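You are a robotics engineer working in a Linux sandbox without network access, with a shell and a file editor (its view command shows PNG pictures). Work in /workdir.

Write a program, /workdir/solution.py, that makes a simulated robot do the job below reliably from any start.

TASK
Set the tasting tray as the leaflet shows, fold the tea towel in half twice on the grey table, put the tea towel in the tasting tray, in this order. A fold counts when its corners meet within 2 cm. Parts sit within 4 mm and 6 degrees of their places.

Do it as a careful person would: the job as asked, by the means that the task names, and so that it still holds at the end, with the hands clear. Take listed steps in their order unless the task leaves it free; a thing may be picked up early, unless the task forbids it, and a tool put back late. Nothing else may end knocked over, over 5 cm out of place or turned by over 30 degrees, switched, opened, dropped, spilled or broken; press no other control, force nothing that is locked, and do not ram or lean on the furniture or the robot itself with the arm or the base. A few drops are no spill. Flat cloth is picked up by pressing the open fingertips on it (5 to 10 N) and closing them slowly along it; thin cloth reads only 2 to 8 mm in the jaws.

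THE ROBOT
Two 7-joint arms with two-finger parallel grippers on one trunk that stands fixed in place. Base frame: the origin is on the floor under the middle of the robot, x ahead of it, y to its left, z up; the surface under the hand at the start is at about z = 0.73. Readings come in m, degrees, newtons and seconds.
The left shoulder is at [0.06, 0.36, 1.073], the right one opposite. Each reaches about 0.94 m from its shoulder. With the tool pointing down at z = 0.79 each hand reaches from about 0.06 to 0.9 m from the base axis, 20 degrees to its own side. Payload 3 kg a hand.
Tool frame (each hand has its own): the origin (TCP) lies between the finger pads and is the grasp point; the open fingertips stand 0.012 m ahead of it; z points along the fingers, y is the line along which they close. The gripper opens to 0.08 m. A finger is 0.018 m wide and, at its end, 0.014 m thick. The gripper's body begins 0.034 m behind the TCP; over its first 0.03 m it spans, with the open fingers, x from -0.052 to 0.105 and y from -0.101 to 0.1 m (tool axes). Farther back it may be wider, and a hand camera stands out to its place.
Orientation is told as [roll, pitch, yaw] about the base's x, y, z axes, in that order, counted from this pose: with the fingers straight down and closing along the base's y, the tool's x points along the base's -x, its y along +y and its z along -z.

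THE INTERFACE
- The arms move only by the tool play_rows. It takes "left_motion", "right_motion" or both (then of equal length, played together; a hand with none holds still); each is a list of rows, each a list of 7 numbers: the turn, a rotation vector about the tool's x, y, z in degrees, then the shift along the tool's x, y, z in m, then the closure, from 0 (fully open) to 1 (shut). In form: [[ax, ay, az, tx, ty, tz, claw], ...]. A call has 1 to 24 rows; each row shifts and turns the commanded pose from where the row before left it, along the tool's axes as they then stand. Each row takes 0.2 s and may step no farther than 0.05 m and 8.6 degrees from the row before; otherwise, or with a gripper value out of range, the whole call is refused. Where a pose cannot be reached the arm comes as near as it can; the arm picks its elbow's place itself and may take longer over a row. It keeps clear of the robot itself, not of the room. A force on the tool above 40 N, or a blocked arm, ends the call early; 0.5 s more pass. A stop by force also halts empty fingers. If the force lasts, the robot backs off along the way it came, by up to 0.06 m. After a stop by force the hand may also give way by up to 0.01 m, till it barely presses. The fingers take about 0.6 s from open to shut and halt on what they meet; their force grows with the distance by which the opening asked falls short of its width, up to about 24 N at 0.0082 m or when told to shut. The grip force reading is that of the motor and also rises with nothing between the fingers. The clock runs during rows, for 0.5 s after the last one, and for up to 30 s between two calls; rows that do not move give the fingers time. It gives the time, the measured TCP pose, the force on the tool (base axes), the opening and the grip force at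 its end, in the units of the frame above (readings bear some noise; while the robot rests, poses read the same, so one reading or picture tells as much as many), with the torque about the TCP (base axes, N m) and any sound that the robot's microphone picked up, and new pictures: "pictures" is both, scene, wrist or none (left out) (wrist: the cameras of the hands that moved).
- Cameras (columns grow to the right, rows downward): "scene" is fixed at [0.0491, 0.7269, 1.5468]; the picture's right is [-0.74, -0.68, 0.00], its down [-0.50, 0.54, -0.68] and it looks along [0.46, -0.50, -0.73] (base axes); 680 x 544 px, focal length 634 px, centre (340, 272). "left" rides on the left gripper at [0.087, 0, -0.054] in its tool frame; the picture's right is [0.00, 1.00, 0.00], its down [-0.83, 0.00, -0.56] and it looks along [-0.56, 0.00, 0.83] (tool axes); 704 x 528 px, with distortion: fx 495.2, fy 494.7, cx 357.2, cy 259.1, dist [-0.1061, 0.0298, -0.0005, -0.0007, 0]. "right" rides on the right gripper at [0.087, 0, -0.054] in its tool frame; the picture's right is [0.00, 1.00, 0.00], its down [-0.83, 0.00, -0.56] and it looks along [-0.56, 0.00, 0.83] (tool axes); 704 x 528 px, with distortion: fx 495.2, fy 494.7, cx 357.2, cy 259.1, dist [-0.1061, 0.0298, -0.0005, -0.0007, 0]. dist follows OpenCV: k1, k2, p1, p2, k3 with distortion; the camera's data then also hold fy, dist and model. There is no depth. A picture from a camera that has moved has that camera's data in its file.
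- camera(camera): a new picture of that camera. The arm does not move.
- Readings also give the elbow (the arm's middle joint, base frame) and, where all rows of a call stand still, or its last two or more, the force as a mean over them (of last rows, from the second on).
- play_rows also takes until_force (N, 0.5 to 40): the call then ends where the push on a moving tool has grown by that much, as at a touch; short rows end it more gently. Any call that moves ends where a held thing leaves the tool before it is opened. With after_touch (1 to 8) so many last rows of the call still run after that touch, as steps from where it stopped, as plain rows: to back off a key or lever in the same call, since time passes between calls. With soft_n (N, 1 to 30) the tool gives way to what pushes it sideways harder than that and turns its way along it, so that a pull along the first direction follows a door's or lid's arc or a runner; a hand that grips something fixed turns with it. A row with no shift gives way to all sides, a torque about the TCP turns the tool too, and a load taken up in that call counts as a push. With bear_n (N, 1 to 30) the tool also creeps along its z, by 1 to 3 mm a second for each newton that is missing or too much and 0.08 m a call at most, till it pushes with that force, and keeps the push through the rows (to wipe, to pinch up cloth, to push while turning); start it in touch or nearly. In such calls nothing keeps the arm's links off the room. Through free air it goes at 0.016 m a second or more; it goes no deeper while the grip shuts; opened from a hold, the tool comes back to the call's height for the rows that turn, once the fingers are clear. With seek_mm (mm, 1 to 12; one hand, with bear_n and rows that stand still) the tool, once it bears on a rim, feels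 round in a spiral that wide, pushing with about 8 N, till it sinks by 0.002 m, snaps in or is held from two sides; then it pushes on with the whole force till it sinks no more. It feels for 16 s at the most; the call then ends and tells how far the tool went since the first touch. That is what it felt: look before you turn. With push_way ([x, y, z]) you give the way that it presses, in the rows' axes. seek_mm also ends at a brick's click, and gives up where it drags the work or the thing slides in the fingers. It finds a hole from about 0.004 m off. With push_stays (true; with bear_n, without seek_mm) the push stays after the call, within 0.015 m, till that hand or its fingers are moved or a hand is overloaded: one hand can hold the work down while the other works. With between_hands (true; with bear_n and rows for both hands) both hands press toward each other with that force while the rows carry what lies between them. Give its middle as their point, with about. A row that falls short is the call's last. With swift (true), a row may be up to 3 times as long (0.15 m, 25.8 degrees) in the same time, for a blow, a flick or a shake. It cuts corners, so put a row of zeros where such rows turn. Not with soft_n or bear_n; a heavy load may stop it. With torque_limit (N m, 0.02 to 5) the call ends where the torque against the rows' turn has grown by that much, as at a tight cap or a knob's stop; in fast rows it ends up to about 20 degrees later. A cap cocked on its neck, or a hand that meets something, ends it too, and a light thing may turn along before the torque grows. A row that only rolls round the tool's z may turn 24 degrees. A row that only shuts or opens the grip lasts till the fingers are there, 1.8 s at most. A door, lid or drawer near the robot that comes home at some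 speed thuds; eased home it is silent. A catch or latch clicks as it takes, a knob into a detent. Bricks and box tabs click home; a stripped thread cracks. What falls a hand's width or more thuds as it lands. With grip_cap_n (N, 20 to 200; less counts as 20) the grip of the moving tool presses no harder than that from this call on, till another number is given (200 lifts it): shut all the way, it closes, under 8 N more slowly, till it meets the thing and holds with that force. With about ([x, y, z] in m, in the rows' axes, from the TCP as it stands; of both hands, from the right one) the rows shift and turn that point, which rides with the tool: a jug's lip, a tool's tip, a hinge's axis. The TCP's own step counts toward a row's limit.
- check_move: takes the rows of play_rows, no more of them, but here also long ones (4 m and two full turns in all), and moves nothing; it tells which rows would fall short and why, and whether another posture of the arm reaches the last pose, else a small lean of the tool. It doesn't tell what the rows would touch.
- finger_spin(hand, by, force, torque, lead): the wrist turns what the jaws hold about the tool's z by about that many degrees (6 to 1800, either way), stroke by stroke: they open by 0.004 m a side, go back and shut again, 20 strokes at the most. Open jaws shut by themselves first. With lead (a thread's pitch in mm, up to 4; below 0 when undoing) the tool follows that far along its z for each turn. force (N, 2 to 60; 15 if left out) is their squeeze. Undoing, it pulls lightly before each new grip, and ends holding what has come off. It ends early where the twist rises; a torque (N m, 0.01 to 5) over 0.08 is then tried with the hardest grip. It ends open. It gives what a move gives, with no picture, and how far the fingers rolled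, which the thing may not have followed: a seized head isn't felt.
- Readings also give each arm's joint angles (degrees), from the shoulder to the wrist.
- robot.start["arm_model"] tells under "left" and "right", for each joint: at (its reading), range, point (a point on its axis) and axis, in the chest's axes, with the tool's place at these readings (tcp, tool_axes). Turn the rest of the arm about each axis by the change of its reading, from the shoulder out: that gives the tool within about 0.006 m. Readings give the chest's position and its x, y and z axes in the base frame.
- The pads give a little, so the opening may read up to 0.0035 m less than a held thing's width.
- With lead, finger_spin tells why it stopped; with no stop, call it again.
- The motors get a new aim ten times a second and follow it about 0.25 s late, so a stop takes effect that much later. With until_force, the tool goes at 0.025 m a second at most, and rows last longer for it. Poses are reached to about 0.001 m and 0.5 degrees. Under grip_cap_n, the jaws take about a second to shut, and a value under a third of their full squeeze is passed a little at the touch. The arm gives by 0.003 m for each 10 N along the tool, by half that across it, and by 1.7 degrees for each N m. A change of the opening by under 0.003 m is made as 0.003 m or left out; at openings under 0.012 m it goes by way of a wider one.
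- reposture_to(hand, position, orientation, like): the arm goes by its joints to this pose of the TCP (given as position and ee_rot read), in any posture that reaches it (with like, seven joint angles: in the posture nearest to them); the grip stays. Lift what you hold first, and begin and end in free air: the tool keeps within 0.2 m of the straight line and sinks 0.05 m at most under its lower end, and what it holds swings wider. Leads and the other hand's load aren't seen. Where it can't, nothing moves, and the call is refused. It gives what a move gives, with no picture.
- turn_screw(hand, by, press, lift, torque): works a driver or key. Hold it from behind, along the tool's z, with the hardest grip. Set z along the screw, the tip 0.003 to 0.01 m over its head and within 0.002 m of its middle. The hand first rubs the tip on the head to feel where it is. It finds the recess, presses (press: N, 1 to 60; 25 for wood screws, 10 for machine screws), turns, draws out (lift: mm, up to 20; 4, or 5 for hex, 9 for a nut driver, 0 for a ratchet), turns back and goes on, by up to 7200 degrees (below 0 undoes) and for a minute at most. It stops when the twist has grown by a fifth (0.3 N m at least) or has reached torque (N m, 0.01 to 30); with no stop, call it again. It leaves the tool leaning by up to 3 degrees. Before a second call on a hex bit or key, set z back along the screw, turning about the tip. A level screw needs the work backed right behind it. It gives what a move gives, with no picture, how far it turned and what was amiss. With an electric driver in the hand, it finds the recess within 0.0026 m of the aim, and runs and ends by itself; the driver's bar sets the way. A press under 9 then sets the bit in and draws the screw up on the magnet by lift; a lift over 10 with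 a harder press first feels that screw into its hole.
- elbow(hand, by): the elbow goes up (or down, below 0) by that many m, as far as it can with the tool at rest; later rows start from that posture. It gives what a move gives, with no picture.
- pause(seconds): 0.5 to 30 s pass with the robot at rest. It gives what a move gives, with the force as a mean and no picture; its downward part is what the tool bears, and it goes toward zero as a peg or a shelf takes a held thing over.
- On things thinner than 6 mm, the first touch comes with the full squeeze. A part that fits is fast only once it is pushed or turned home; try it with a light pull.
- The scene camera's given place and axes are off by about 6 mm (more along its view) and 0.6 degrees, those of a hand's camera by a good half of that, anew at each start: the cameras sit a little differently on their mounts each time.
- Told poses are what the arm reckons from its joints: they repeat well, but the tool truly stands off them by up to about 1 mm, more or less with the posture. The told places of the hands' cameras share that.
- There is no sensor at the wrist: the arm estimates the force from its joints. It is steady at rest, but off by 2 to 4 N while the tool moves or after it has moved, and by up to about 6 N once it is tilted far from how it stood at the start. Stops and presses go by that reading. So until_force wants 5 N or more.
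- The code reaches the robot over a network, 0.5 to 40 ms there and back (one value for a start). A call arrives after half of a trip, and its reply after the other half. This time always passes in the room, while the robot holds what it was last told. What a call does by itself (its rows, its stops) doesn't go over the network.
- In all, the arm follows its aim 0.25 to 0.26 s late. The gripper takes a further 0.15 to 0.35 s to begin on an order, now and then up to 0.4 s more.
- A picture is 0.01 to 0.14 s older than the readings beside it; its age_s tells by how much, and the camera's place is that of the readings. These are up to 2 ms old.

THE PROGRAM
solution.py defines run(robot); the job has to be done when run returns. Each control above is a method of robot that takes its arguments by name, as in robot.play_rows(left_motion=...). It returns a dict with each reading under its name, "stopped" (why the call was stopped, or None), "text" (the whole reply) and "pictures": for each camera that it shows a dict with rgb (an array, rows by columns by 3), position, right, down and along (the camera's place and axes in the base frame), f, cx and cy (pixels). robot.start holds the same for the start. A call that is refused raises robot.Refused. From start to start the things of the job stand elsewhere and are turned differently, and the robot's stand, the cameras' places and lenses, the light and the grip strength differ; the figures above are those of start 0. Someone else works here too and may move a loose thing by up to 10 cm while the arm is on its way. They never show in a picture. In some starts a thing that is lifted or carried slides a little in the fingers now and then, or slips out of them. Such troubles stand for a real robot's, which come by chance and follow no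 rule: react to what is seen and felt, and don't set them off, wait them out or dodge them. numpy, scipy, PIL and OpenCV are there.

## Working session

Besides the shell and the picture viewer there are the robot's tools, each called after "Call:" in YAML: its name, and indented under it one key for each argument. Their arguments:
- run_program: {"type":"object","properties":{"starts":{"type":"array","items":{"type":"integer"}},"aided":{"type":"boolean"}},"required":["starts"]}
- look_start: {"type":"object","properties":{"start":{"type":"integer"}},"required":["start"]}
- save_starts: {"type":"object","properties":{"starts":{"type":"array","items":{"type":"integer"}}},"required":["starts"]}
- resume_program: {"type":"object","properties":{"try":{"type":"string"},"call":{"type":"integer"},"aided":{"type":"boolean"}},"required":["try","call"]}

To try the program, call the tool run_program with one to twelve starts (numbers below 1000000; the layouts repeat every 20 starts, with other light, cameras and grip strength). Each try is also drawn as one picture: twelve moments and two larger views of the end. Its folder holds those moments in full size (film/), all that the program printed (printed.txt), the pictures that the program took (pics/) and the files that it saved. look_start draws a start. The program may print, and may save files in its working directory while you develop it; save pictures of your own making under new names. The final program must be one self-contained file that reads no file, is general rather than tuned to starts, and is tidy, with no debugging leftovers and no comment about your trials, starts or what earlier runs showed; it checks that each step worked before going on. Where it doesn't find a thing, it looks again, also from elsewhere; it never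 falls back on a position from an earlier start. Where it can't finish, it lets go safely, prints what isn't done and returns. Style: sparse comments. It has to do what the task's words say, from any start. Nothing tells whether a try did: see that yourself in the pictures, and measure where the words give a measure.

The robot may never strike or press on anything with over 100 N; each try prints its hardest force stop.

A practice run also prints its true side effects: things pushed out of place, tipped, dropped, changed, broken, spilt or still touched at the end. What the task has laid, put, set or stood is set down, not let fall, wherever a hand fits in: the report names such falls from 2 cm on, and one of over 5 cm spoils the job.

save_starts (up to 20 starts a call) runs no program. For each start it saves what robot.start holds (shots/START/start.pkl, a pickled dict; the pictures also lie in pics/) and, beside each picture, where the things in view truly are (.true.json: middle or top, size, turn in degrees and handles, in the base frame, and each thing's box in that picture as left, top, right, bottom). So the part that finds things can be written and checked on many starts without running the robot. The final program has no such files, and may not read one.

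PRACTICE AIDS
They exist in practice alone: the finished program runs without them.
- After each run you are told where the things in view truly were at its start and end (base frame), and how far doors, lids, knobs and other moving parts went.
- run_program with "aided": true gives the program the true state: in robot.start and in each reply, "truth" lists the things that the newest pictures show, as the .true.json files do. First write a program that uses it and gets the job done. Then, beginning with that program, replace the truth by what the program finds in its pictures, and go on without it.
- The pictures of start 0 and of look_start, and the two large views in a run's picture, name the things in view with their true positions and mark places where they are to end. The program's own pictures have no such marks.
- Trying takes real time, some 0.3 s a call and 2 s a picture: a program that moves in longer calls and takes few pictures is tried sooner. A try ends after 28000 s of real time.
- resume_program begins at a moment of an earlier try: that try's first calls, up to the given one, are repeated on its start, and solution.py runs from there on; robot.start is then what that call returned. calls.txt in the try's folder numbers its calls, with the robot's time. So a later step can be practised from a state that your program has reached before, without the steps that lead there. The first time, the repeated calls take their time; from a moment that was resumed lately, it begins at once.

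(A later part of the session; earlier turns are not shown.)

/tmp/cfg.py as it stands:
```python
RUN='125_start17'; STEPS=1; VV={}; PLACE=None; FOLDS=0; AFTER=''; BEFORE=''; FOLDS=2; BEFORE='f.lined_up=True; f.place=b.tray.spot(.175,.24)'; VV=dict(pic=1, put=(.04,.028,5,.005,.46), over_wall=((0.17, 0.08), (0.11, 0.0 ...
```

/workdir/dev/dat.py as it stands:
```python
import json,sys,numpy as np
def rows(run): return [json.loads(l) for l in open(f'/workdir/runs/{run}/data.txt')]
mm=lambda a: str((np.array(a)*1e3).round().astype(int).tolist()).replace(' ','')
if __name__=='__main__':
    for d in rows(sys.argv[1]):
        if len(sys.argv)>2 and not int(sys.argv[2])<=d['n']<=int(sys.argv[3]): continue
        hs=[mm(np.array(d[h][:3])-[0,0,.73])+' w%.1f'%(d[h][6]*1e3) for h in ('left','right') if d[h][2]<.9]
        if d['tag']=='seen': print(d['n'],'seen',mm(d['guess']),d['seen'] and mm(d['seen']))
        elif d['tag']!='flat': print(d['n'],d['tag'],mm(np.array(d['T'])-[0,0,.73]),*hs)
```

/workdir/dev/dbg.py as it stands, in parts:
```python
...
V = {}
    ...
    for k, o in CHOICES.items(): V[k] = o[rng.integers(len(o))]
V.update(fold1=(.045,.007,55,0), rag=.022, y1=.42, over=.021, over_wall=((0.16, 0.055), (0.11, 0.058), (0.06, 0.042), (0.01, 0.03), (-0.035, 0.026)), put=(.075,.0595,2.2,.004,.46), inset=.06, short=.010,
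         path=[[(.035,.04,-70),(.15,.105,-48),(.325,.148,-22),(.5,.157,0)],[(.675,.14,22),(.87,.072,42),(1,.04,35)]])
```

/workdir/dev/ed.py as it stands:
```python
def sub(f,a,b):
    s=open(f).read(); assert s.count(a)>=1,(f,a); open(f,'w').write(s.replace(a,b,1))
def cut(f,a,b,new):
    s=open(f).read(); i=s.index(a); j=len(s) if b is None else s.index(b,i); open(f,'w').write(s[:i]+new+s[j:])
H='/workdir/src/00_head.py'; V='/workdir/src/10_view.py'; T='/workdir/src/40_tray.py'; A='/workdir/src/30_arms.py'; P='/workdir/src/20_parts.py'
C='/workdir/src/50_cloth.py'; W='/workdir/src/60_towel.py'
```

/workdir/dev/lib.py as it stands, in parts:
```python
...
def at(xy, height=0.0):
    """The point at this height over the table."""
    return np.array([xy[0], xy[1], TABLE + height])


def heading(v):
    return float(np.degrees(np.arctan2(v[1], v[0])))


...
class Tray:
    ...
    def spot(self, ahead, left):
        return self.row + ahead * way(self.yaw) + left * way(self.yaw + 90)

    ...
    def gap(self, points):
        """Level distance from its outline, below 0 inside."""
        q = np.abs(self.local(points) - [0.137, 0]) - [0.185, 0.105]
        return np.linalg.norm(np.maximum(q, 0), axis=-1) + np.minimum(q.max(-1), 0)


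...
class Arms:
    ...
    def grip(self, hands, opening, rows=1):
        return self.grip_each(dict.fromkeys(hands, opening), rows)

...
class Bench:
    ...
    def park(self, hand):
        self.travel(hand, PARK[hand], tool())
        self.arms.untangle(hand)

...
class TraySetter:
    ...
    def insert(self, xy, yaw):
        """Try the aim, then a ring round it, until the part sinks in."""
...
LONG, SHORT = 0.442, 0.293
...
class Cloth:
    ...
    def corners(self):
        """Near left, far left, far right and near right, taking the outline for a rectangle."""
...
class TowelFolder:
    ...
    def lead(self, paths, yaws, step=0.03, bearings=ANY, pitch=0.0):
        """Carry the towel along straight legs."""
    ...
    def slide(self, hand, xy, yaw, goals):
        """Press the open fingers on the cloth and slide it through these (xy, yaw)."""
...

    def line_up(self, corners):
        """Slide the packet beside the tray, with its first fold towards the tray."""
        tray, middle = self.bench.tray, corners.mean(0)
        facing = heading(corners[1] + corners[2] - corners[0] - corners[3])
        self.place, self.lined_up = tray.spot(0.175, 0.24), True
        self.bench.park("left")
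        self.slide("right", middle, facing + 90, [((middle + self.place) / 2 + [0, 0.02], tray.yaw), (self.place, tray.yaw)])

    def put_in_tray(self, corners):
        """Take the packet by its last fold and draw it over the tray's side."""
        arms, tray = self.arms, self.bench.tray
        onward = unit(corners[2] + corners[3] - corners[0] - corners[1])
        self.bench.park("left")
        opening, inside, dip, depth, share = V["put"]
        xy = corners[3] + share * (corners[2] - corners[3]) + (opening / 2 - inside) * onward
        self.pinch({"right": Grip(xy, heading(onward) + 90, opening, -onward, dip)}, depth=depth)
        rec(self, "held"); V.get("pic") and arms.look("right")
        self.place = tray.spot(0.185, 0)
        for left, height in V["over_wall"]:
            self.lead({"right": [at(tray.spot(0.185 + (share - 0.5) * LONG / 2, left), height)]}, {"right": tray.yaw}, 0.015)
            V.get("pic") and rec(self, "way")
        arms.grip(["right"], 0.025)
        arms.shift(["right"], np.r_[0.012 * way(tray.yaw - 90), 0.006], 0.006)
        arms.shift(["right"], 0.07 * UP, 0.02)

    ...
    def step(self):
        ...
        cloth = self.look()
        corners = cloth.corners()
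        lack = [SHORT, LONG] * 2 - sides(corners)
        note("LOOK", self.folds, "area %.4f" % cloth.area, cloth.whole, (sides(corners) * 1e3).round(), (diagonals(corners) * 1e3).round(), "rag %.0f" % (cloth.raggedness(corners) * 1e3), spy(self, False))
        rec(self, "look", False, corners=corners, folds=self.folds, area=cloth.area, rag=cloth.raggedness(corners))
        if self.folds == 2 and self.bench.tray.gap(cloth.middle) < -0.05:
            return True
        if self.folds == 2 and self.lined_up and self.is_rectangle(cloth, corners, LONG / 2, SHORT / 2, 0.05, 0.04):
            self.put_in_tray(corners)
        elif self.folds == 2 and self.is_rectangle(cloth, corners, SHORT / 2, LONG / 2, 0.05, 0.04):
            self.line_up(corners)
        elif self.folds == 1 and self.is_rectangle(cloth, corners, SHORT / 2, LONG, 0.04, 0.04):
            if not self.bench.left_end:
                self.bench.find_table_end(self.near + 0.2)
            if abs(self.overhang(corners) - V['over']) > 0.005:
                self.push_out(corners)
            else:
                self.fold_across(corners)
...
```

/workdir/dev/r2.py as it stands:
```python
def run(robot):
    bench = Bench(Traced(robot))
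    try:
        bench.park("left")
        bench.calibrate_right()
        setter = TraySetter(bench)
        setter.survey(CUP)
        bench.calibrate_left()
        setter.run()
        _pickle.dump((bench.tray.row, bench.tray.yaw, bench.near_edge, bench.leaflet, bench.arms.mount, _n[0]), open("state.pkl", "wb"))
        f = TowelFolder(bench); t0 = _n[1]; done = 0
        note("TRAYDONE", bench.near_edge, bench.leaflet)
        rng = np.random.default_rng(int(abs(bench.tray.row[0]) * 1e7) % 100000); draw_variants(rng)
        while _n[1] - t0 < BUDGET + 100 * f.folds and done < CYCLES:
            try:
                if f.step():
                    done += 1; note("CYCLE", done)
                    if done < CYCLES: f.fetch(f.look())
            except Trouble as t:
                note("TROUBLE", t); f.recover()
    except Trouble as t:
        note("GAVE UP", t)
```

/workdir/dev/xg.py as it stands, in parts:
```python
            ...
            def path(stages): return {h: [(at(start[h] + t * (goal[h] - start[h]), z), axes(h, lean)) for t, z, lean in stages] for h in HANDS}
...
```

View /workdir/view/a.png

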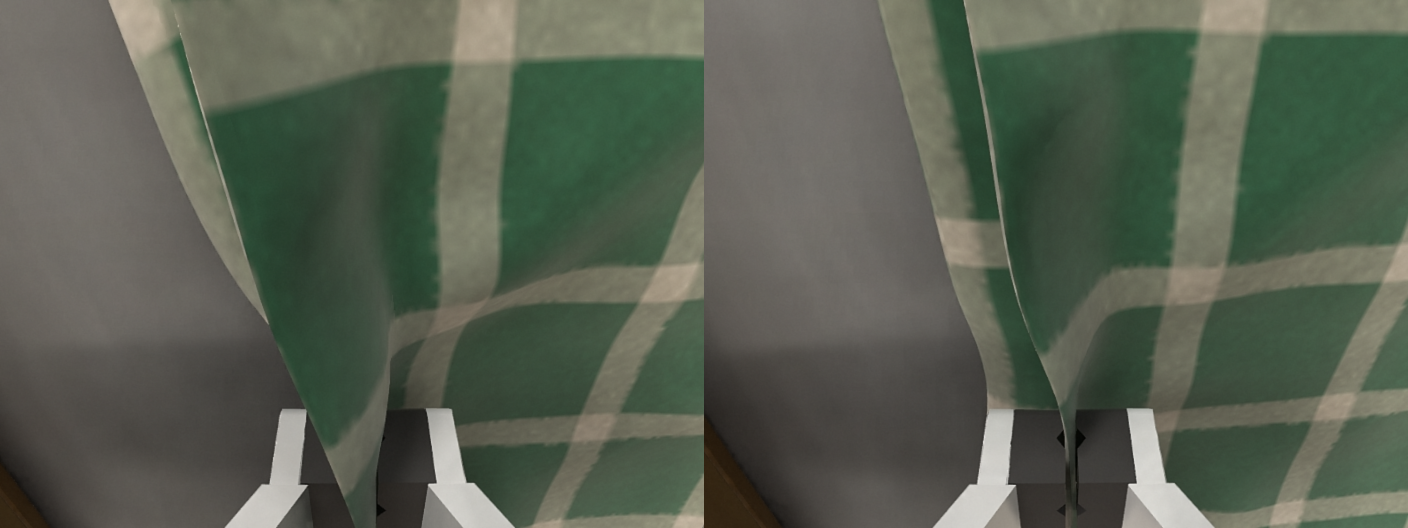

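```bash
cd /workdir; ./pt 125_start17 "put=(.078,.068,1.5,.005,.46), over_wall=((0.19,0.06),(0.17, 0.08), (0.11, 0.085), (0.06, 0.065), (0.0, 0.04), (-0.035, 0.026))"
```

```text
(no output)
```

Call:
resume_program:
  try: "132_start17"
  call: 406
  aided: true

```text
start 17: the program ran to its end; ended at 635 s after 32 calls; force stops 0; side effects: none; picture: runs/135_start17/film.png
truly, at the start (base frame, m): tasting cup middle [0.728, -0.27, 0.763], turned 113.0 degrees; infuser basket middle [0.469, -0.266, 0.757], turned -10.0 degrees; cup lid middle [0.725, -0.087, 0.743], turned -25.0 degrees; sand timer middle [0.573, -0.185, 0.772], turned -70.0 degrees; leaf caddy middle [0.747, -0.176, 0.753], turned 86.0 degrees; caddy lid middle [0.641, -0.157, 0.742], turned 106.0 degrees; tea towel middle [0.658, 0.12, 0.751], its own corners [[0.522, 0.078, 0.731], [0.619, 0.044, 0.731], [0.758, 0.236, 0.731], [0.691, 0.115, 0.773]], 19% lying open; grey table top [0.73, -0.135, 0.73], turned -90.0 degrees; tasting tray top [0.693, -0.465, 0.736], turned -90.0 degrees; tasting tray middle [0.645, -0.465, 0.744], turned -90.0 degrees
truly, at the end (base frame, m): tasting cup middle [0.508, -0.399, 0.769], turned 113.0 degrees; infuser basket middle [0.508, -0.398, 0.787], turned -10.0 degrees; cup lid middle [0.508, -0.398, 0.821], turned 6.0 degrees; sand timer middle [0.508, -0.472, 0.778], turned -150.0 degrees; leaf caddy middle [0.509, -0.537, 0.759], turned 37.0 degrees; caddy lid middle [0.51, -0.537, 0.787], turned 174.0 degrees; tea towel middle [0.69, -0.47, 0.745], its own corners [[0.589, -0.402, 0.744], [0.59, -0.405, 0.743], [0.586, -0.405, 0.74], [0.591, -0.393, 0.737]], 24% lying open; grey table top [0.73, -0.135, 0.73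], turned -90.0 degrees; tasting tray top [0.693, -0.465, 0.736], turned -90.0 degrees; tasting tray middle [0.645, -0.465, 0.744], turned -90.0 degrees; tasting tray leaflet middle [0.897, -0.125, 0.863], turned -91.0 degrees
```

```bash
cd /workdir; cut -c1-220 runs/135_start17/log.txt; python3 dev/dat.py 135_start17; ./sh 135_start17 2 right
```

```text
   3  604 #4 LOOK 2 area 0.0351 True [230. 158. 228. 150.] [275. 278.] rag 12 T[[575,-151,8],[578,-154,6],[573,-159,4],[575,-154,1]] o0.26 S9/8
  10  615 #9    press [(13.7, 11)]
  24  622 #12   pinched [0.004]
4 look [[575,-151,8],[578,-154,6],[573,-159,4],[575,-154,1]]
13 held [[575,-146,11],[577,-150,8],[572,-156,4],[573,-151,1]] [680,-231,29] w4.0
16 way [[582,-203,10],[584,-207,8],[579,-214,3],[581,-209,1]] [685,-274,60] w4.0
18 way [[582,-247,6],[585,-251,4],[580,-258,3],[581,-254,1]] [686,-296,80] w4.0
20 way [[583,-301,4],[584,-306,4],[579,-312,2],[581,-308,1]] [685,-356,85] w4.0
22 way [[589,-317,11],[589,-323,7],[583,-328,5],[586,-324,1]] [686,-405,65] w4.0
24 way [[586,-372,16],[587,-377,14],[582,-378,10],[588,-366,13]] [684,-466,39] w4.0
26 way [[590,-400,14],[590,-404,13],[586,-405,10],[592,-393,7]] [686,-499,27] w4.0
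32 look [[589,-402,14],[590,-405,13],[586,-405,10],[591,-393,7]]
['470_right', '487_right']
```

View /workdir/view/a.png

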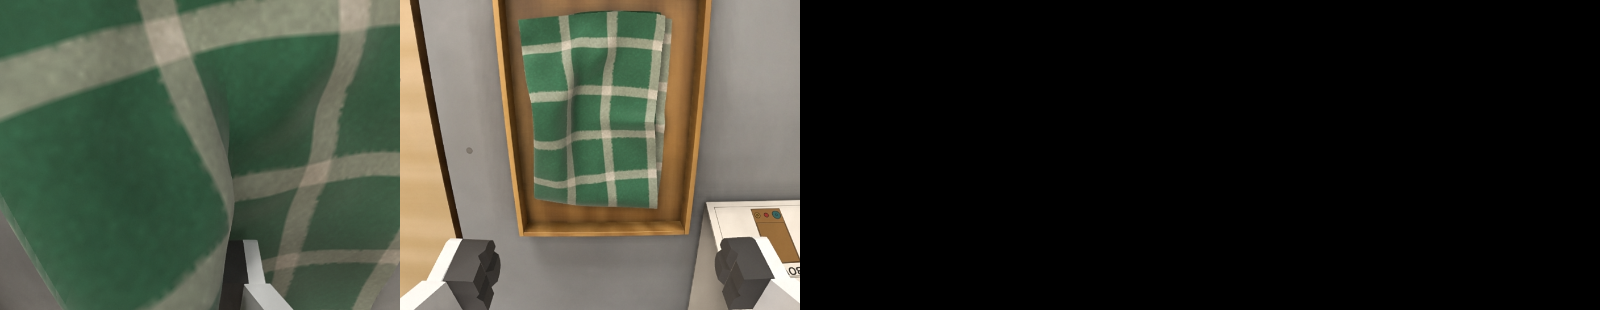

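```bash
cd /workdir; ./pt 125_start17 "put=(.078,.068,1.5,.005,.46), over_wall=((0.19,0.07),(0.14, 0.11), (0.08, 0.11), (0.03, 0.09), (-0.005, 0.05), (-0.025, 0.026))"
```

```text
(no output)
```

Call:
resume_program:
  try: "132_start17"
  call: 406
  aided: true

```text
start 17: the program ran to its end; ended at 638 s after 34 calls; force stops 0; side effects: none; picture: runs/136_start17/film.png
truly, at the start (base frame, m): tasting cup middle [0.728, -0.27, 0.763], turned 113.0 degrees; infuser basket middle [0.469, -0.266, 0.757], turned -10.0 degrees; cup lid middle [0.725, -0.087, 0.743], turned -25.0 degrees; sand timer middle [0.573, -0.185, 0.772], turned -70.0 degrees; leaf caddy middle [0.747, -0.176, 0.753], turned 86.0 degrees; caddy lid middle [0.641, -0.157, 0.742], turned 106.0 degrees; tea towel middle [0.658, 0.12, 0.751], its own corners [[0.522, 0.078, 0.731], [0.619, 0.044, 0.731], [0.758, 0.236, 0.731], [0.691, 0.115, 0.773]], 19% lying open; grey table top [0.73, -0.135, 0.73], turned -90.0 degrees; tasting tray top [0.693, -0.465, 0.736], turned -90.0 degrees; tasting tray middle [0.645, -0.465, 0.744], turned -90.0 degrees
truly, at the end (base frame, m): tasting cup middle [0.508, -0.399, 0.769], turned 113.0 degrees; infuser basket middle [0.508, -0.398, 0.787], turned -10.0 degrees; cup lid middle [0.508, -0.398, 0.821], turned 6.0 degrees; sand timer middle [0.508, -0.472, 0.778], turned -150.0 degrees; leaf caddy middle [0.509, -0.537, 0.759], turned 37.0 degrees; caddy lid middle [0.51, -0.537, 0.787], turned 174.0 degrees; tea towel middle [0.686, -0.458, 0.745], its own corners [[0.605, -0.38, 0.744], [0.603, -0.384, 0.743], [0.602, -0.38, 0.74], [0.601, -0.367, 0.737]], 23% lying open; grey table top [0.73, -0.135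, 0.73], turned -90.0 degrees; tasting tray top [0.693, -0.465, 0.736], turned -90.0 degrees; tasting tray middle [0.645, -0.465, 0.744], turned -90.0 degrees
```

```bash
cd /workdir; python3 dev/dat.py 136_start17; ./pt 125_start17 "put=(.078,.068,1.5,.005,.46), over_wall=((0.19,0.06),(0.14, 0.065), (0.08, 0.06), (0.02, 0.055), (-0.03, 0.05), (-0.04, 0.026))"
```

```text
4 look [[575,-151,8],[578,-154,6],[573,-159,4],[575,-154,1]]
13 held [[577,-141,9],[578,-145,8],[572,-150,4],[574,-145,1]] [680,-231,29] w4.3
16 way [[586,-204,6],[588,-207,5],[582,-211,4],[583,-204,1]] [685,-275,71] w4.3
18 way [[600,-288,2],[598,-306,3],[595,-313,3],[593,-305,1]] [686,-325,110] w4.3
20 way [[607,-331,6],[606,-334,8],[602,-333,5],[602,-326,1]] [685,-386,110] w4.3
22 way [[609,-337,33],[607,-343,33],[605,-339,28],[604,-332,18]] [685,-434,91] w4.3
24 way [[603,-370,24],[603,-376,21],[601,-374,21],[600,-366,26]] [685,-471,50] w4.3
26 way [[608,-377,14],[606,-382,14],[604,-378,10],[602,-367,7]] [684,-490,26] w4.3
34 look [[605,-380,14],[603,-384,13],[602,-380,10],[601,-367,7]]
```

Call:
resume_program:
  try: "132_start17"
  call: 406
  aided: true

```text
start 17: the program ran to its end; ended at 636 s after 32 calls; force stops 0; side effects: none; picture: runs/137_start17/film.png
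truly, at the start (base frame, m): tasting cup middle [0.728, -0.27, 0.763], turned 113.0 degrees; infuser basket middle [0.469, -0.266, 0.757], turned -10.0 degrees; cup lid middle [0.725, -0.087, 0.743], turned -25.0 degrees; sand timer middle [0.573, -0.185, 0.772], turned -70.0 degrees; leaf caddy middle [0.747, -0.176, 0.753], turned 86.0 degrees; caddy lid middle [0.641, -0.157, 0.742], turned 106.0 degrees; tea towel middle [0.658, 0.12, 0.751], its own corners [[0.522, 0.078, 0.731], [0.619, 0.044, 0.731], [0.758, 0.236, 0.731], [0.691, 0.115, 0.773]], 19% lying open; grey table top [0.73, -0.135, 0.73], turned -90.0 degrees; tasting tray top [0.693, -0.465, 0.736], turned -90.0 degrees; tasting tray middle [0.645, -0.465, 0.744], turned -90.0 degrees
truly, at the end (base frame, m): tasting cup middle [0.508, -0.399, 0.769], turned 113.0 degrees; infuser basket middle [0.508, -0.398, 0.787], turned -10.0 degrees; cup lid middle [0.508, -0.398, 0.821], turned 6.0 degrees; sand timer middle [0.508, -0.472, 0.778], turned -150.0 degrees; leaf caddy middle [0.509, -0.537, 0.759], turned 37.0 degrees; caddy lid middle [0.51, -0.537, 0.787], turned 174.0 degrees; tea towel middle [0.69, -0.477, 0.745], its own corners [[0.585, -0.408, 0.744], [0.586, -0.412, 0.742], [0.583, -0.413, 0.739], [0.587, -0.403, 0.737]], 24% lying open; grey table top [0.73, -0.135, 0.73], turned -90.0 degrees; tasting tray top [0.693, -0.465, 0.736], turned -90.0 degrees; tasting tray middle [0.645, -0.465, 0.744], turned -90.0 degrees; tasting tray leaflet middle [0.897, -0.125, 0.863], turned -91.0 degrees
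```

```bash
cd /workdir; python3 dev/dat.py 137_start17; python3 - <<'E'
import cv2,glob,numpy as np
ims=[]
for r in (136,137):
    fs=sorted(glob.glob(f'/workdir/runs/{r}_start17/pics/*'+'.png'))
    sc=[f for f in fs if 'scene' in f][-5:-1]
    ims.append(np.hstack([cv2.resize(cv2.imread(f)[240:480,260:560],(375,300)) for f in sc[:3]]+[cv2.resize(cv2.imread([f for f in fs if 'right' in f][-1]),(400,300))]))
cv2.imwrite('/workdir/view/a.png',np.vstack(ims))
E
```

```text
4 look [[575,-151,8],[578,-154,6],[573,-159,4],[575,-154,1]]
13 held [[573,-148,11],[575,-152,8],[570,-158,4],[572,-153,1]] [679,-232,29] w4.0
16 way [[582,-206,9],[585,-210,8],[580,-216,3],[581,-212,1]] [685,-276,60] w4.0
18 way [[583,-254,6],[585,-258,5],[580,-265,3],[582,-260,1]] [686,-325,66] w4.0
20 way [[586,-301,5],[587,-305,4],[583,-309,2],[584,-304,1]] [685,-385,59] w4.0
22 way [[584,-369,26],[585,-374,22],[581,-374,17],[586,-366,24]] [686,-445,55] w4.0
24 way [[585,-407,13],[587,-411,12],[583,-413,9],[587,-402,7]] [685,-496,50] w4.0
26 way [[586,-408,14],[587,-412,12],[583,-413,9],[587,-403,7]] [684,-505,26] w4.0
32 look [[585,-408,14],[586,-412,12],[583,-413,9],[587,-403,7]]
```

View /workdir/view/a.png

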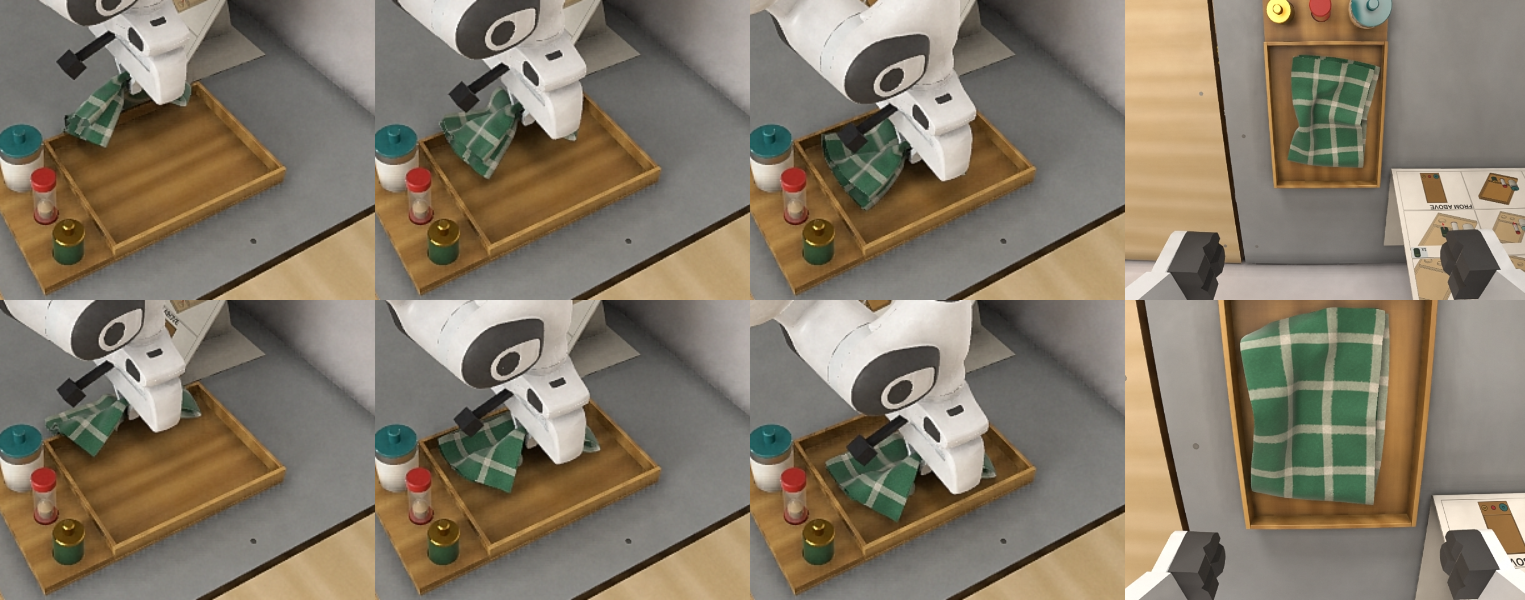

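```bash
cd /workdir; cat > /tmp/e.py <<'E'
import sys; sys.path.insert(0,'dev')
from ed import *
sub('dev/dbg.py',"over_wall=((0.16, 0.055), (0.11, 0.058), (0.06, 0.042), (0.01, 0.03), (-0.035, 0.026)), put=(.075,.0595,2.2,.004,.46),","over_wall=((0.19,.06),(0.14,.063),(0.08,.058),(0.02,.052),(-.015,.046),(-.025,.026)), put=(.078,.068,1.5,.005,.46),")
cut(W,'        for left, height in V["over_wall"]:','        arms.grip(["right"], 0.025)','''        path = [at(tray.spot(0.182 + (share - 0.5) * LONG / 2, left), height) for left, height in V["over_wall"]]
        self.lead({"right": path}, {"right": tray.yaw}, 0.015)
''')
cut(W,'    def line_up(self, corners):','    def put_in_tray','''    def line_up(self, corners):
        """Slide the packet beside the tray, with its first fold towards the tray."""
        tray, middle = self.bench.tray, corners.mean(0)
        facing = heading(corners[1] + corners[2] - corners[0] - corners[3]) + 90 * (not self.lined_up)
        self.place, self.lined_up = tray.spot(0.17, 0.24), True
        self.bench.park("left")
        self.slide("right", middle, facing, [((middle + self.place) / 2 + [0, 0.02], tray.yaw), (self.place, tray.yaw)])

''')
sub(W,'''            self.put_in_tray(corners)
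''','''            if self.bench.tray.gap(corners).min() > 0.04:
                self.put_in_tray(corners)
            else:
                self.line_up(corners)
''')
E
python3 /tmp/e.py
echo 'BUDGET=480; CYCLES=1; CHOICES={}' > /tmp/cfg.py; ./mk dev/dbg.py dev/r2.py /tmp/cfg.py; cp -r src bak/src_138
```

```text
(no output)
```

Call:
run_program:
  starts: [21,29,31,36,26,22]
  aided: true

```text
start 21: the program ran to its end; ended at 772 s after 473 calls; force stops 0; side effects: none; picture: runs/138_start21/film.png
truly, at the start (base frame, m): tasting cup middle [0.392, -0.214, 0.763], turned -91.0 degrees; infuser basket middle [0.524, -0.198, 0.757], turned 56.0 degrees; cup lid middle [0.631, -0.24, 0.743], turned -111.0 degrees; sand timer middle [0.67, -0.133, 0.772], turned 125.0 degrees; leaf caddy middle [0.41, -0.024, 0.753], turned 70.0 degrees; caddy lid middle [0.506, -0.108, 0.742], turned -112.0 degrees; tea towel middle [0.532, 0.078, 0.75], its own corners [[0.41, 0.096, 0.734], [0.502, 0.036, 0.731], [0.659, 0.137, 0.732], [0.636, 0.188, 0.731]], 25% lying open; grey table top [0.63, -0.085, 0.73], turned -90.0 degrees; tasting tray top [0.593, -0.415, 0.736], turned -90.0 degrees; tasting tray middle [0.545, -0.415, 0.744], turned -90.0 degrees; tasting tray leaflet middle [0.824, -0.085, 0.863], turned -90.0 degrees
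truly, at the end (base frame, m): tasting cup middle [0.407, -0.349, 0.769], turned -91.0 degrees; infuser basket middle [0.408, -0.349, 0.787], turned 56.0 degrees; cup lid middle [0.408, -0.349, 0.821], turned -131.0 degrees; sand timer middle [0.409, -0.422, 0.778], turned 44.0 degrees; leaf caddy middle [0.409, -0.487, 0.759], turned 19.0 degrees; caddy lid middle [0.408, -0.487, 0.787], turned -42.0 degrees; tea towel middle [0.586, -0.408, 0.745], its own corners [[0.48, -0.337, 0.742], [0.486, -0.335, 0.739], [0.478, -0.352, 0.75], [0.475, -0.354, 0.739]], 22% lying open; grey table top [0.63, -0.085, 0.73], turned -90.0 degrees; tasting tray top [0.593, -0.415, 0.736], turned -90.0 degrees; tasting tray middle [0.545, -0.415, 0.744], turned -90.0 degrees; tasting tray leaflet middle [0.824, -0.085, 0.863], turned -90.0 degrees

start 29: the program ran to its end; ended at 743 s after 452 calls; force stops 2, the hardest at 40 N; side effects: none; picture: runs/138_start29/film.png
truly, at the start (base frame, m): tasting cup middle [0.57, -0.104, 0.763], turned 75.0 degrees; infuser basket middle [0.368, -0.138, 0.757], turned -12.0 degrees; cup lid middle [0.446, 0.068, 0.743], turned 147.0 degrees; sand timer middle [0.343, -0.036, 0.772], turned -84.0 degrees; leaf caddy middle [0.499, -0.022, 0.753], turned -93.0 degrees; caddy lid middle [0.552, 0.068, 0.742], turned -178.0 degrees; tea towel middle [0.487, 0.257, 0.752], its own corners [[0.349, 0.224, 0.731], [0.447, 0.19, 0.731], [0.59, 0.345, 0.731], [0.565, 0.367, 0.731]], 20% lying open; grey table top [0.58, 0.015, 0.73], turned -90.0 degrees; tasting tray top [0.543, -0.315, 0.736], turned -90.0 degrees; tasting tray leaflet middle [0.774, 0.026, 0.863], turned -91.0 degrees; tasting tray middle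 [0.495, -0.315, 0.744], turned -90.0 degrees
truly, at the end (base frame, m): tasting cup middle [0.358, -0.249, 0.769], turned 75.0 degrees; infuser basket middle [0.358, -0.249, 0.787], turned 39.0 degrees; cup lid middle [0.357, -0.25, 0.821], turned 157.0 degrees; sand timer middle [0.358, -0.323, 0.778], turned -134.0 degrees; leaf caddy middle [0.357, -0.387, 0.759], turned -143.0 degrees; caddy lid middle [0.357, -0.387, 0.787], turned 152.0 degrees; tea towel middle [0.515, 0.215, 0.738], its own corners [[0.498, 0.319, 0.754], [0.654, 0.24, 0.737], [0.397, 0.012, 0.745], [0.431, 0.16, 0.743]], 38% lying open; grey table top [0.58, 0.015, 0.73], turned -90.0 degrees; tasting tray top [0.543, -0.315, 0.736], turned -90.0 degrees

start 31: the program ran to its end; ended at 742 s after 476 calls; force stops 3, the hardest at 40 N; side effects: none; picture: runs/138_start31/film.png
truly, at the start (base frame, m): tasting cup middle [0.281, -0.102, 0.763], turned -152.0 degrees; infuser basket middle [0.488, -0.138, 0.757], turned 121.0 degrees; cup lid middle [0.531, 0.077, 0.743], turned -125.0 degrees; sand timer middle [0.563, -0.105, 0.772], turned -10.0 degrees; leaf caddy middle [0.389, -0.101, 0.753], turned -117.0 degrees; caddy lid middle [0.45, -0.015, 0.742], turned 41.0 degrees; tea towel middle [0.442, 0.195, 0.749], its own corners [[0.313, 0.163, 0.731], [0.407, 0.144, 0.731], [0.556, 0.293, 0.731], [0.484, 0.207, 0.755]], 19% lying open; grey table top [0.53, 0.015, 0.73], turned -90.0 degrees; tasting tray top [0.493, -0.315, 0.736], turned -90.0 degrees; tasting tray leaflet middle [0.72, 0.02, 0.863], turned -91.0 degrees; tasting tray middle [0.445, -0.315, 0.744], turned -90.0 degrees
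truly, at the end (base frame, m): tasting cup middle [0.307, -0.249, 0.769], turned -153.0 degrees; infuser basket middle [0.308, -0.249, 0.787], turned 141.0 degrees; cup lid middle [0.308, -0.249, 0.821], turned -126.0 degrees; sand timer middle [0.307, -0.323, 0.778], turned -60.0 degrees; leaf caddy middle [0.307, -0.386, 0.759], turned -156.0 degrees; tea towel middle [0.494, 0.202, 0.738], its own corners [[0.549, 0.437, 0.741], [0.608, 0.256, 0.742], [0.406, 0.0, 0.738], [0.532, 0.028, 0.731]], 37% lying open; grey table top [0.53, 0.015, 0.73], turned -90.0 degrees; tasting tray top [0.493, -0.315, 0.736], turned -90.0 degrees

start 36: the program ran to its end; ended at 697 s after 466 calls; force stops 0; side effects: none; picture: runs/138_start36/film.png
truly, at the start (base frame, m): tasting cup middle [0.611, -0.023, 0.763], turned -112.0 degrees; infuser basket middle [0.638, -0.156, 0.757], turned 88.0 degrees; cup lid middle [0.736, -0.21, 0.743], turned 174.0 degrees; sand timer middle [0.731, -0.034, 0.772], turned 45.0 degrees; leaf caddy middle [0.529, -0.061, 0.753], turned -123.0 degrees; caddy lid middle [0.523, -0.197, 0.742], turned 136.0 degrees; tea towel middle [0.662, 0.212, 0.751], its own corners [[0.523, 0.188, 0.748], [0.612, 0.165, 0.731], [0.805, 0.265, 0.731], [0.674, 0.159, 0.755]], 22% lying open; grey table top [0.78, -0.035, 0.73], turned -90.0 degrees; tasting tray top [0.743, -0.365, 0.736], turned -90.0 degrees; tasting tray middle [0.695, -0.365, 0.744], turned -90.0 degrees
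truly, at the end (base frame, m): tasting cup middle [0.559, -0.299, 0.769], turned -112.0 degrees; infuser basket middle [0.558, -0.299, 0.787], turned 94.0 degrees; cup lid middle [0.559, -0.298, 0.821], turned -127.0 degrees; sand timer middle [0.558, -0.372, 0.778], turned -35.0 degrees; leaf caddy middle [0.558, -0.438, 0.759], turned -173.0 degrees; caddy lid middle [0.557, -0.438, 0.787], turned -124.0 degrees; tea towel middle [0.733, -0.358, 0.746], its own corners [[0.638, -0.288, 0.739], [0.632, -0.279, 0.739], [0.637, -0.289, 0.744], [0.639, -0.29, 0.742]], 23% lying open; grey table top [0.78, -0.035, 0.73], turned -90.0 degrees; tasting tray top [0.743, -0.365, 0.736], turned -90.0 degrees; tasting tray middle [0.695, -0.365, 0.744], turned -90.0 degrees

start 26: the program ran to its end; ended at 702 s after 435 calls; force stops 3, the hardest at 40 N; side effects: none; picture: runs/138_start26/film.png
truly, at the start (base frame, m): tasting cup middle [0.534, -0.083, 0.763], turned -57.0 degrees; infuser basket middle [0.597, -0.246, 0.757], turned 113.0 degrees; cup lid middle [0.718, -0.239, 0.743], turned 135.0 degrees; sand timer middle [0.504, -0.003, 0.772], turned -170.0 degrees; leaf caddy middle [0.725, -0.109, 0.753], turned 32.0 degrees; caddy lid middle [0.515, -0.237, 0.742], turned -57.0 degrees; tea towel middle [0.635, 0.134, 0.75], its own corners [[0.513, 0.077, 0.733], [0.615, 0.087, 0.731], [0.696, 0.261, 0.731], [0.69, 0.109, 0.753]], 19% lying open; grey table top [0.73, -0.085, 0.73], turned -90.0 degrees; tasting tray top [0.693, -0.415, 0.736], turned -90.0 degrees; tasting tray middle [0.645, -0.415, 0.744], turned -90.0 degrees
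truly, at the end (base frame, m): tea towel middle [0.6, 0.061, 0.732], its own corners [[0.451, -0.154, 0.744], [0.736, -0.16, 0.731], [0.706, 0.275, 0.731], [0.472, 0.286, 0.731]], 90% lying open; grey table top [0.73, -0.085, 0.73], turned -90.0 degrees; tasting tray leaflet middle [0.912, -0.058, 0.863], turned -92.0 degrees

start 22: the program ran to its end; ended at 793 s after 477 calls; force stops 2, the hardest at 40 N; side effects: none; picture: runs/138_start22/film.png
truly, at the start (base frame, m): tasting cup middle [0.591, -0.124, 0.763], turned 106.0 degrees; infuser basket middle [0.585, -0.244, 0.757], turned -173.0 degrees; cup lid middle [0.668, -0.221, 0.743], turned -82.0 degrees; sand timer middle [0.457, -0.152, 0.772], turned -125.0 degrees; leaf caddy middle [0.452, -0.245, 0.753], turned 80.0 degrees; caddy lid middle [0.496, -0.057, 0.742], turned 42.0 degrees; tea towel middle [0.597, 0.173, 0.752], its own corners [[0.471, 0.181, 0.732], [0.557, 0.123, 0.731], [0.762, 0.204, 0.731], [0.654, 0.121, 0.766]], 19% lying open; grey table top [0.68, -0.085, 0.73], turned -90.0 degrees; tasting tray top [0.643, -0.415, 0.736], turned -90.0 degrees; tasting tray middle [0.595, -0.415, 0.744], turned -90.0 degrees; tasting tray leaflet middle [0.867, -0.07, 0.863], turned -86.0 degrees
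truly, at the end (base frame, m): tasting cup middle [0.458, -0.349, 0.769], turned 117.0 degrees; infuser basket middle [0.459, -0.348, 0.787], turned -132.0 degrees; cup lid middle [0.46, -0.348, 0.821], turned -83.0 degrees; sand timer middle [0.459, -0.423, 0.778], turned 155.0 degrees; leaf caddy middle [0.458, -0.487, 0.759], turned -9.0 degrees; caddy lid middle [0.457, -0.488, 0.787], turned 112.0 degrees; tea towel middle [0.638, -0.412, 0.744], its own corners [[0.536, -0.327, 0.737], [0.538, -0.334, 0.741], [0.537, -0.346, 0.742], [0.544, -0.345, 0.743]], 24% lying open; grey table top [0.68, -0.085, 0.73], turned -90.0 degrees; tasting tray top [0.643, -0.415, 0.736], turned -90.0 degrees; tasting tray middle [0.595, -0.415, 0.744], turned -90.0 degrees; tasting tray leaflet middle [0.867, -0.07, 0.863], turned -86.0 degrees
```

```bash
cd /workdir; ./lg 138 "LOOK|TROUBLE|GAVE|table end"
```

```text
== runs/138_start21
 225 #196 LOOK 0 0.0326 [255 120 297  53] [280 292] rag 37 T[[410,96,4],[502,36,1],[659,137,2],[636,188,1]] S252/252
 336 #248 LOOK 0 0.0758 [303 214 237 534] [430 428] rag 52 T[[367,-189,1],[536,-32,1],[368,334,16],[586,174,2]] S523/523
 442 #300 LOOK 0 0.0623 [ 20 513  39 524] [507 531] rag 156 T[[327,-183,14],[531,-7,1],[394,341,2],[537,172,2]] S528/528
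 550 #351 LOOK 0 0.0727 [260 234 253 517] [419 444] rag 63 T[[355,-201,1],[544,-56,1],[352,292,27],[570,176,1]] S494/493
 599 #381 LOOK 0 0.1238 [269 429 291 444] [521 516] rag 10 T[[342,-175,4],[635,-172,1],[637,240,17],[361,270,1]] S520/520
 619 #392 TROUBLE the right hand did not arrive (None)
 635 #400 LOOK 0 0.1278 [294 443 292 439] [526 533] rag 6 T[[342,-175,4],[635,-171,1],[636,264,11],[345,268,1]] S528/528
 679 #423 LOOK 1 0.0653 [147 446 147 447] [467 474] rag 6 T[[377,-112,6],[375,-108,1],[374,335,1],[377,334,3]] S447/447
 682 #425 table end (0.44100000000000006, 1.86019653227127e-15) 0.43851088333083166
 696 #433 LOOK 1 0.0646 [148 440 146 442] [463 467] rag 8 T[[376,13,6],[375,17,1],[373,448,-14],[376,458,-2]] S445/445
 717 #447 LOOK 2 0.0333 [155 222 148 221] [270 266] rag 7 T[[377,12,4],[374,17,1],[374,20,18],[378,14,6]] S17/9
 742 #458 LOOK 2 0.0337 [225 155 223 147] [267 273] rag 5 T[[460,-104,4],[465,-102,1],[469,-103,18],[463,-105,6]] S17/9
 772 #473 LOOK 2 0.0299 [235 157 214  91] [267 240] rag 27 T[[480,-337,12],[486,-335,9],[478,-352,20],[475,-354,9]] S22/22
0
== runs/138_start22
 223 #183 LOOK 0 0.0242 [275  90 245  62] [244 295] rag 53 T[[471,181,2],[557,123,1],[762,204,1],[654,121,36]] S292/292
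 422 #282 LOOK 0 0.0629 [216 401  60 476] [508 394] rag 39 T[[437,-181,18],[549,5,1],[402,336,13],[542,179,1]] S518/518
 530 #333 LOOK 0 0.0764 [264 190 274 494] [391 424] rag 60 T[[361,-162,5],[595,-20,1],[418,278,12],[620,162,1]] S444/444
 580 #364 LOOK 0 0.1204 [287 437 262 446] [533 506] rag 31 T[[665,-171,23],[421,-174,2],[402,268,20],[684,257,1]] S512/512
 605 #377 LOOK 0 0.1258 [288 445 280 441] [534 518] rag 20 T[[666,-179,12],[394,-170,1],[403,269,20],[684,256,1]] S520/519
 628 #390 LOOK 0 0.1282 [289 443 292 441] [535 524] rag 9 T[[660,-183,15],[380,-168,2],[402,270,20],[685,253,1]] S521/521
 652 #403 LOOK 0 0.1291 [292 446 294 445] [536 530] rag 11 T[[661,-186,15],[380,-173,2],[405,268,20],[691,252,1]] S527/527
 691 #426 LOOK 1 0.0657 [146 448 147 450] [472 473] rag 7 T[[422,-113,1],[428,-109,5],[432,333,20],[423,331,4]] S447/446
 693 #428 table end (0.43700000000000006, 0.006981430430498314) 0.43926185793272154
 707 #436 LOOK 1 0.0653 [145 445 147 452] [474 469] rag 6 T[[421,11,1],[427,15,5],[431,458,20],[422,457,1]] S448/447
 729 #450 LOOK 2 0.0332 [151 221 148 219] [265 266] rag 4 T[[420,10,1],[427,12,3],[437,14,5],[423,19,19]] S20/17
 762 #462 LOOK 2 0.0339 [224 154 227 147] [271 272] rag 7 T[[517,-102,1],[520,-107,3],[519,-113,4],[524,-106,13]] S14/11
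 793 #477 LOOK 2 0.0321 [219 154 189 159] [263 250] rag 16 T[[536,-327,7],[538,-334,11],[537,-346,12],[544,-345,13]] S21/20
0
== runs/138_start26
 224 #187 LOOK 0 0.0247 [101 243  52 292] [299 254] rag 57 T[[513,77,3],[615,87,1],[696,261,1],[690,109,23]] S260/260
 338 #239 LOOK 0 0.0733 [241 218 299 534] [438 423] rag 46 T[[439,-182,15],[669,-29,1],[431,305,9],[616,180,4]] S487/487
 388 #270 LOOK 0 0.1126 [240 409 287 440] [509 488] rag 25 T[[446,-153,14],[730,-154,1],[696,277,1],[485,287,1]] S504/504
 416 #283 LOOK 0 0.1165 [262 432 291 438] [520 511] rag 25 T[[445,-152,14],[730,-154,1],[704,281,7],[465,287,1]] S514/514
 436 #294 TROUBLE the right hand did not arrive (None)
 451 #303 LOOK 0 0.1168 [269 439 289 436] [519 518] rag 27 T[[446,-152,14],[731,-150,1],[699,286,1],[465,287,1]] S512/512
 471 #314 TROUBLE the right hand did not arrive (None)
 485 #323 LOOK 0 0.1178 [272 440 288 438] [521 519] rag 27 T[[446,-152,14],[731,-149,1],[695,286,2],[460,287,1]] S513/513
 512 #336 LOOK 0 0.1181 [270 440 290 438] [522 519] rag 27 T[[446,-152,14],[731,-149,1],[694,287,1],[458,288,1]] S515/515
 537 #349 LOOK 0 0.1179 [269 440 289 436] [521 517] rag 26 T[[446,-153,14],[732,-146,1],[685,289,1],[450,288,1]] S518/518
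 592 #379 LOOK 0 0.1165 [245 441 285 441] [524 504] rag 11 T[[451,-157,14],[735,-162,1],[685,268,9],[473,286,1]] S519/519
 620 #392 LOOK 0 0.1187 [259 446 287 440] [527 513] rag 15 T[[451,-156,14],[735,-161,1],[698,276,1],[467,285,1]] S520/520
 640 #403 TROUBLE the right hand did not arrive (None)
 655 #412 LOOK 0 0.1192 [266 446 287 438] [527 515] rag 17 T[[451,-156,14],[735,-161,1],[702,274,1],[469,285,1]] S519/519
 683 #425 LOOK 0 0.1188 [268 444 286 438] [524 517] rag 18 T[[451,-155,14],[736,-160,1],[706,274,1],[472,285,1]] S517/517
0
== runs/138_start29
 217 #188 LOOK 0 0.0261 [114 272  46 262] [279 274] rag 28 T[[349,224,1],[447,190,1],[590,345,1],[565,367,1]] S270/270
 321 #238 LOOK 0 0.0496 [ 22 360 273 511] [377 503] rag 37 T[[344,-88,5],[531,96,3],[354,405,36],[431,267,21]] S494/493
 387 #272 TROUBLE the right hand did not arrive (None)
 400 #279 LOOK 0 0.0357 [  9 480  32 500] [484 497] rag 84 T[[542,442,14],[549,190,18],[436,-34,28],[514,22,1]] S488/488
 501 #330 LOOK 0 0.0672 [254 211 218 508] [415 392] rag 40 T[[325,416,5],[533,236,12],[373,-99,1],[512,71,1]] S517/517
 572 #364 TROUBLE the right hand did not arrive (None)
 584 #371 LOOK 0 0.0434 [ 36 378 207 463] [394 463] rag 32 T[[416,-45,2],[612,48,1],[525,415,21],[506,150,15]] S473/473
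 689 #422 LOOK 0 0.0730 [239 225 265 502] [414 425] rag 57 T[[329,-78,13],[539,77,1],[310,430,9],[519,282,14]] S508/508
 735 #447 TROUBLE the towel is not in the fingers
0
== runs/138_start31
 266 #240 LOOK 0 0.0245 [290  94 257  37] [261 297] rag 53 T[[313,163,1],[407,144,1],[556,293,1],[484,207,25]] S276/276
 370 #291 LOOK 0 0.0568 [  2 511  26 497] [511 497] rag 139 T[[357,-51,1],[471,106,1],[356,458,18],[458,296,3]] S509/509
 440 #326 TROUBLE the right hand did not arrive (None)
 453 #333 LOOK 0 0.0443 [ 82 444 106 432] [500 388] rag 90 T[[512,433,38],[512,281,2],[419,-47,6],[542,12,1]] S490/489
 561 #383 LOOK 0 0.0762 [293 424  20 530] [542 424] rag 59 T[[317,-92,12],[476,78,1],[338,431,18],[540,268,4]] S523/523
 632 #417 TROUBLE the right hand did not arrive (None)
 644 #424 LOOK 0 0.0411 [ 63 385 132 405] [433 372] rag 51 T[[516,26,1],[485,-14,21],[481,390,1],[445,148,18]] S405/404
 734 #471 TROUBLE the towel is not in the fingers
1
== runs/138_start36
 247 #224 LOOK 0 0.0287 [193 102 271 200] [211 325] rag 38 T[[523,188,18],[612,165,1],[805,265,1],[674,159,25]] S293/292
 389 #297 LOOK 0 0.0806 [283 383  86 471] [476 430] rag 20 T[[613,-16,4],[574,-103,1],[737,261,11],[481,379,1]] S491/491
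 413 #308 TROUBLE the towel is not in the fingers
 427 #317 LOOK 0 0.0815 [280 400  95 471] [480 447] rag 20 T[[621,-16,5],[571,-101,1],[738,264,1],[481,373,1]] S482/482
 447 #328 TROUBLE the towel is not in the fingers
 460 #337 LOOK 0 0.0822 [280 408  88 465] [481 446] rag 25 T[[625,-14,8],[565,-105,1],[738,264,1],[480,372,1]] S485/485
 511 #367 LOOK 0 0.1281 [290 435 284 441] [525 522] rag 6 T[[503,-142,1],[786,-130,1],[779,305,1],[489,301,1]] S525/525
 533 #380 LOOK 0 0.1285 [291 435 292 442] [526 527] rag 5 T[[495,-142,1],[786,-133,1],[779,305,1],[489,301,1]] S530/530
 557 #393 LOOK 0 0.1301 [290 448 290 440] [531 529] rag 4 T[[495,-142,1],[785,-141,1],[782,306,1],[492,302,1]] S532/532
 599 #416 LOOK 1 0.0658 [147 448 147 444] [471 467] rag 4 T[[533,-61,3],[529,-62,1],[524,384,1],[530,383,3]] S446/446
 601 #418 table end (0.4849999999999999, 0.006981430430498314) 0.48955438359744885
 615 #426 LOOK 1 0.0654 [148 446 146 443] [471 465] rag 6 T[[531,64,3],[528,62,1],[522,508,-6],[528,509,1]] S447/447
 636 #440 LOOK 2 0.0334 [153 222 147 226] [270 269] rag 6 T[[530,63,3],[527,62,1],[528,59,10],[531,61,7]] S10/4
 664 #451 LOOK 2 0.0341 [228 155 226 149] [269 277] rag 5 T[[622,-53,3],[621,-51,1],[619,-51,10],[620,-54,7]] S9/4
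 697 #466 LOOK 2 0.0309 [214 156 203 151] [265 252] rag 19 T[[638,-288,9],[632,-279,9],[637,-289,14],[639,-290,12]] S13/13
1
```

```bash
cd /workdir; for k in 21 22 36; do tail -4 runs/138_start$k/log.txt | cut -c1-120; python3 dev/dat.py 138_start$k | tail -3; done; python3 - <<'E'
import cv2,glob,numpy as np
ims=[]
for r in (21,22,36):
    fs=sorted(glob.glob(f'/workdir/runs/138_start{r}/pics/*'+'.png'),key=lambda f:int(f.split('/')[-1].split('_')[0]))
    ims.append(np.vstack([cv2.resize(cv2.imread(f),(528,396)) for f in [f for f in fs if 'scene' not in f][-2:]]))
cv2.imwrite('/workdir/view/a.png',np.hstack(ims))
E
```

```text
 946  754 #463    press [(14.4, 12)]
 963  761 #466   pinched [0.0056]
 989  772 #473 LOOK 2 area 0.0299 True [235. 157. 214.  91.] [267. 240.] rag 27 T[[480,-337,12],[486,-335,9],[478,-352,2
 989  772 #473 CYCLE 1
458 look [[460,-104,4],[465,-102,1],[469,-103,18],[463,-105,6]]
467 held [[455,-106,4],[459,-104,1],[461,-102,17],[457,-106,6]] [567,-179,30] w5.6
473 look [[480,-337,12],[486,-335,9],[478,-352,20],[475,-354,9]]
 962  775 #467    press [(13.9, 14)]
 980  782 #470   pinched [0.0056]
1004  793 #477 LOOK 2 area 0.0321 True [219. 154. 189. 159.] [263. 250.] rag 16 T[[536,-327,7],[538,-334,11],[537,-346,1
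1004  793 #477 CYCLE 1
462 look [[517,-102,1],[520,-107,3],[519,-113,4],[524,-106,13]]
471 held [[519,-88,1],[522,-93,3],[521,-98,4],[527,-93,11]] [622,-180,30] w5.6
477 look [[536,-327,7],[538,-334,11],[537,-346,12],[544,-345,13]]
 781  676 #456    press [(13.6, 8)]
 796  683 #459   pinched [0.0065]
 825  697 #466 LOOK 2 area 0.0309 True [214. 156. 203. 151.] [265. 252.] rag 19 T[[638,-288,9],[632,-279,9],[637,-289,14
 825  697 #466 CYCLE 1
451 look [[622,-53,3],[621,-51,1],[619,-51,10],[620,-54,7]]
460 held [[623,-44,3],[621,-41,1],[621,-42,11],[622,-44,8]] [723,-133,29] w6.5
466 look [[638,-288,9],[632,-279,9],[637,-289,14],[639,-290,12]]
```

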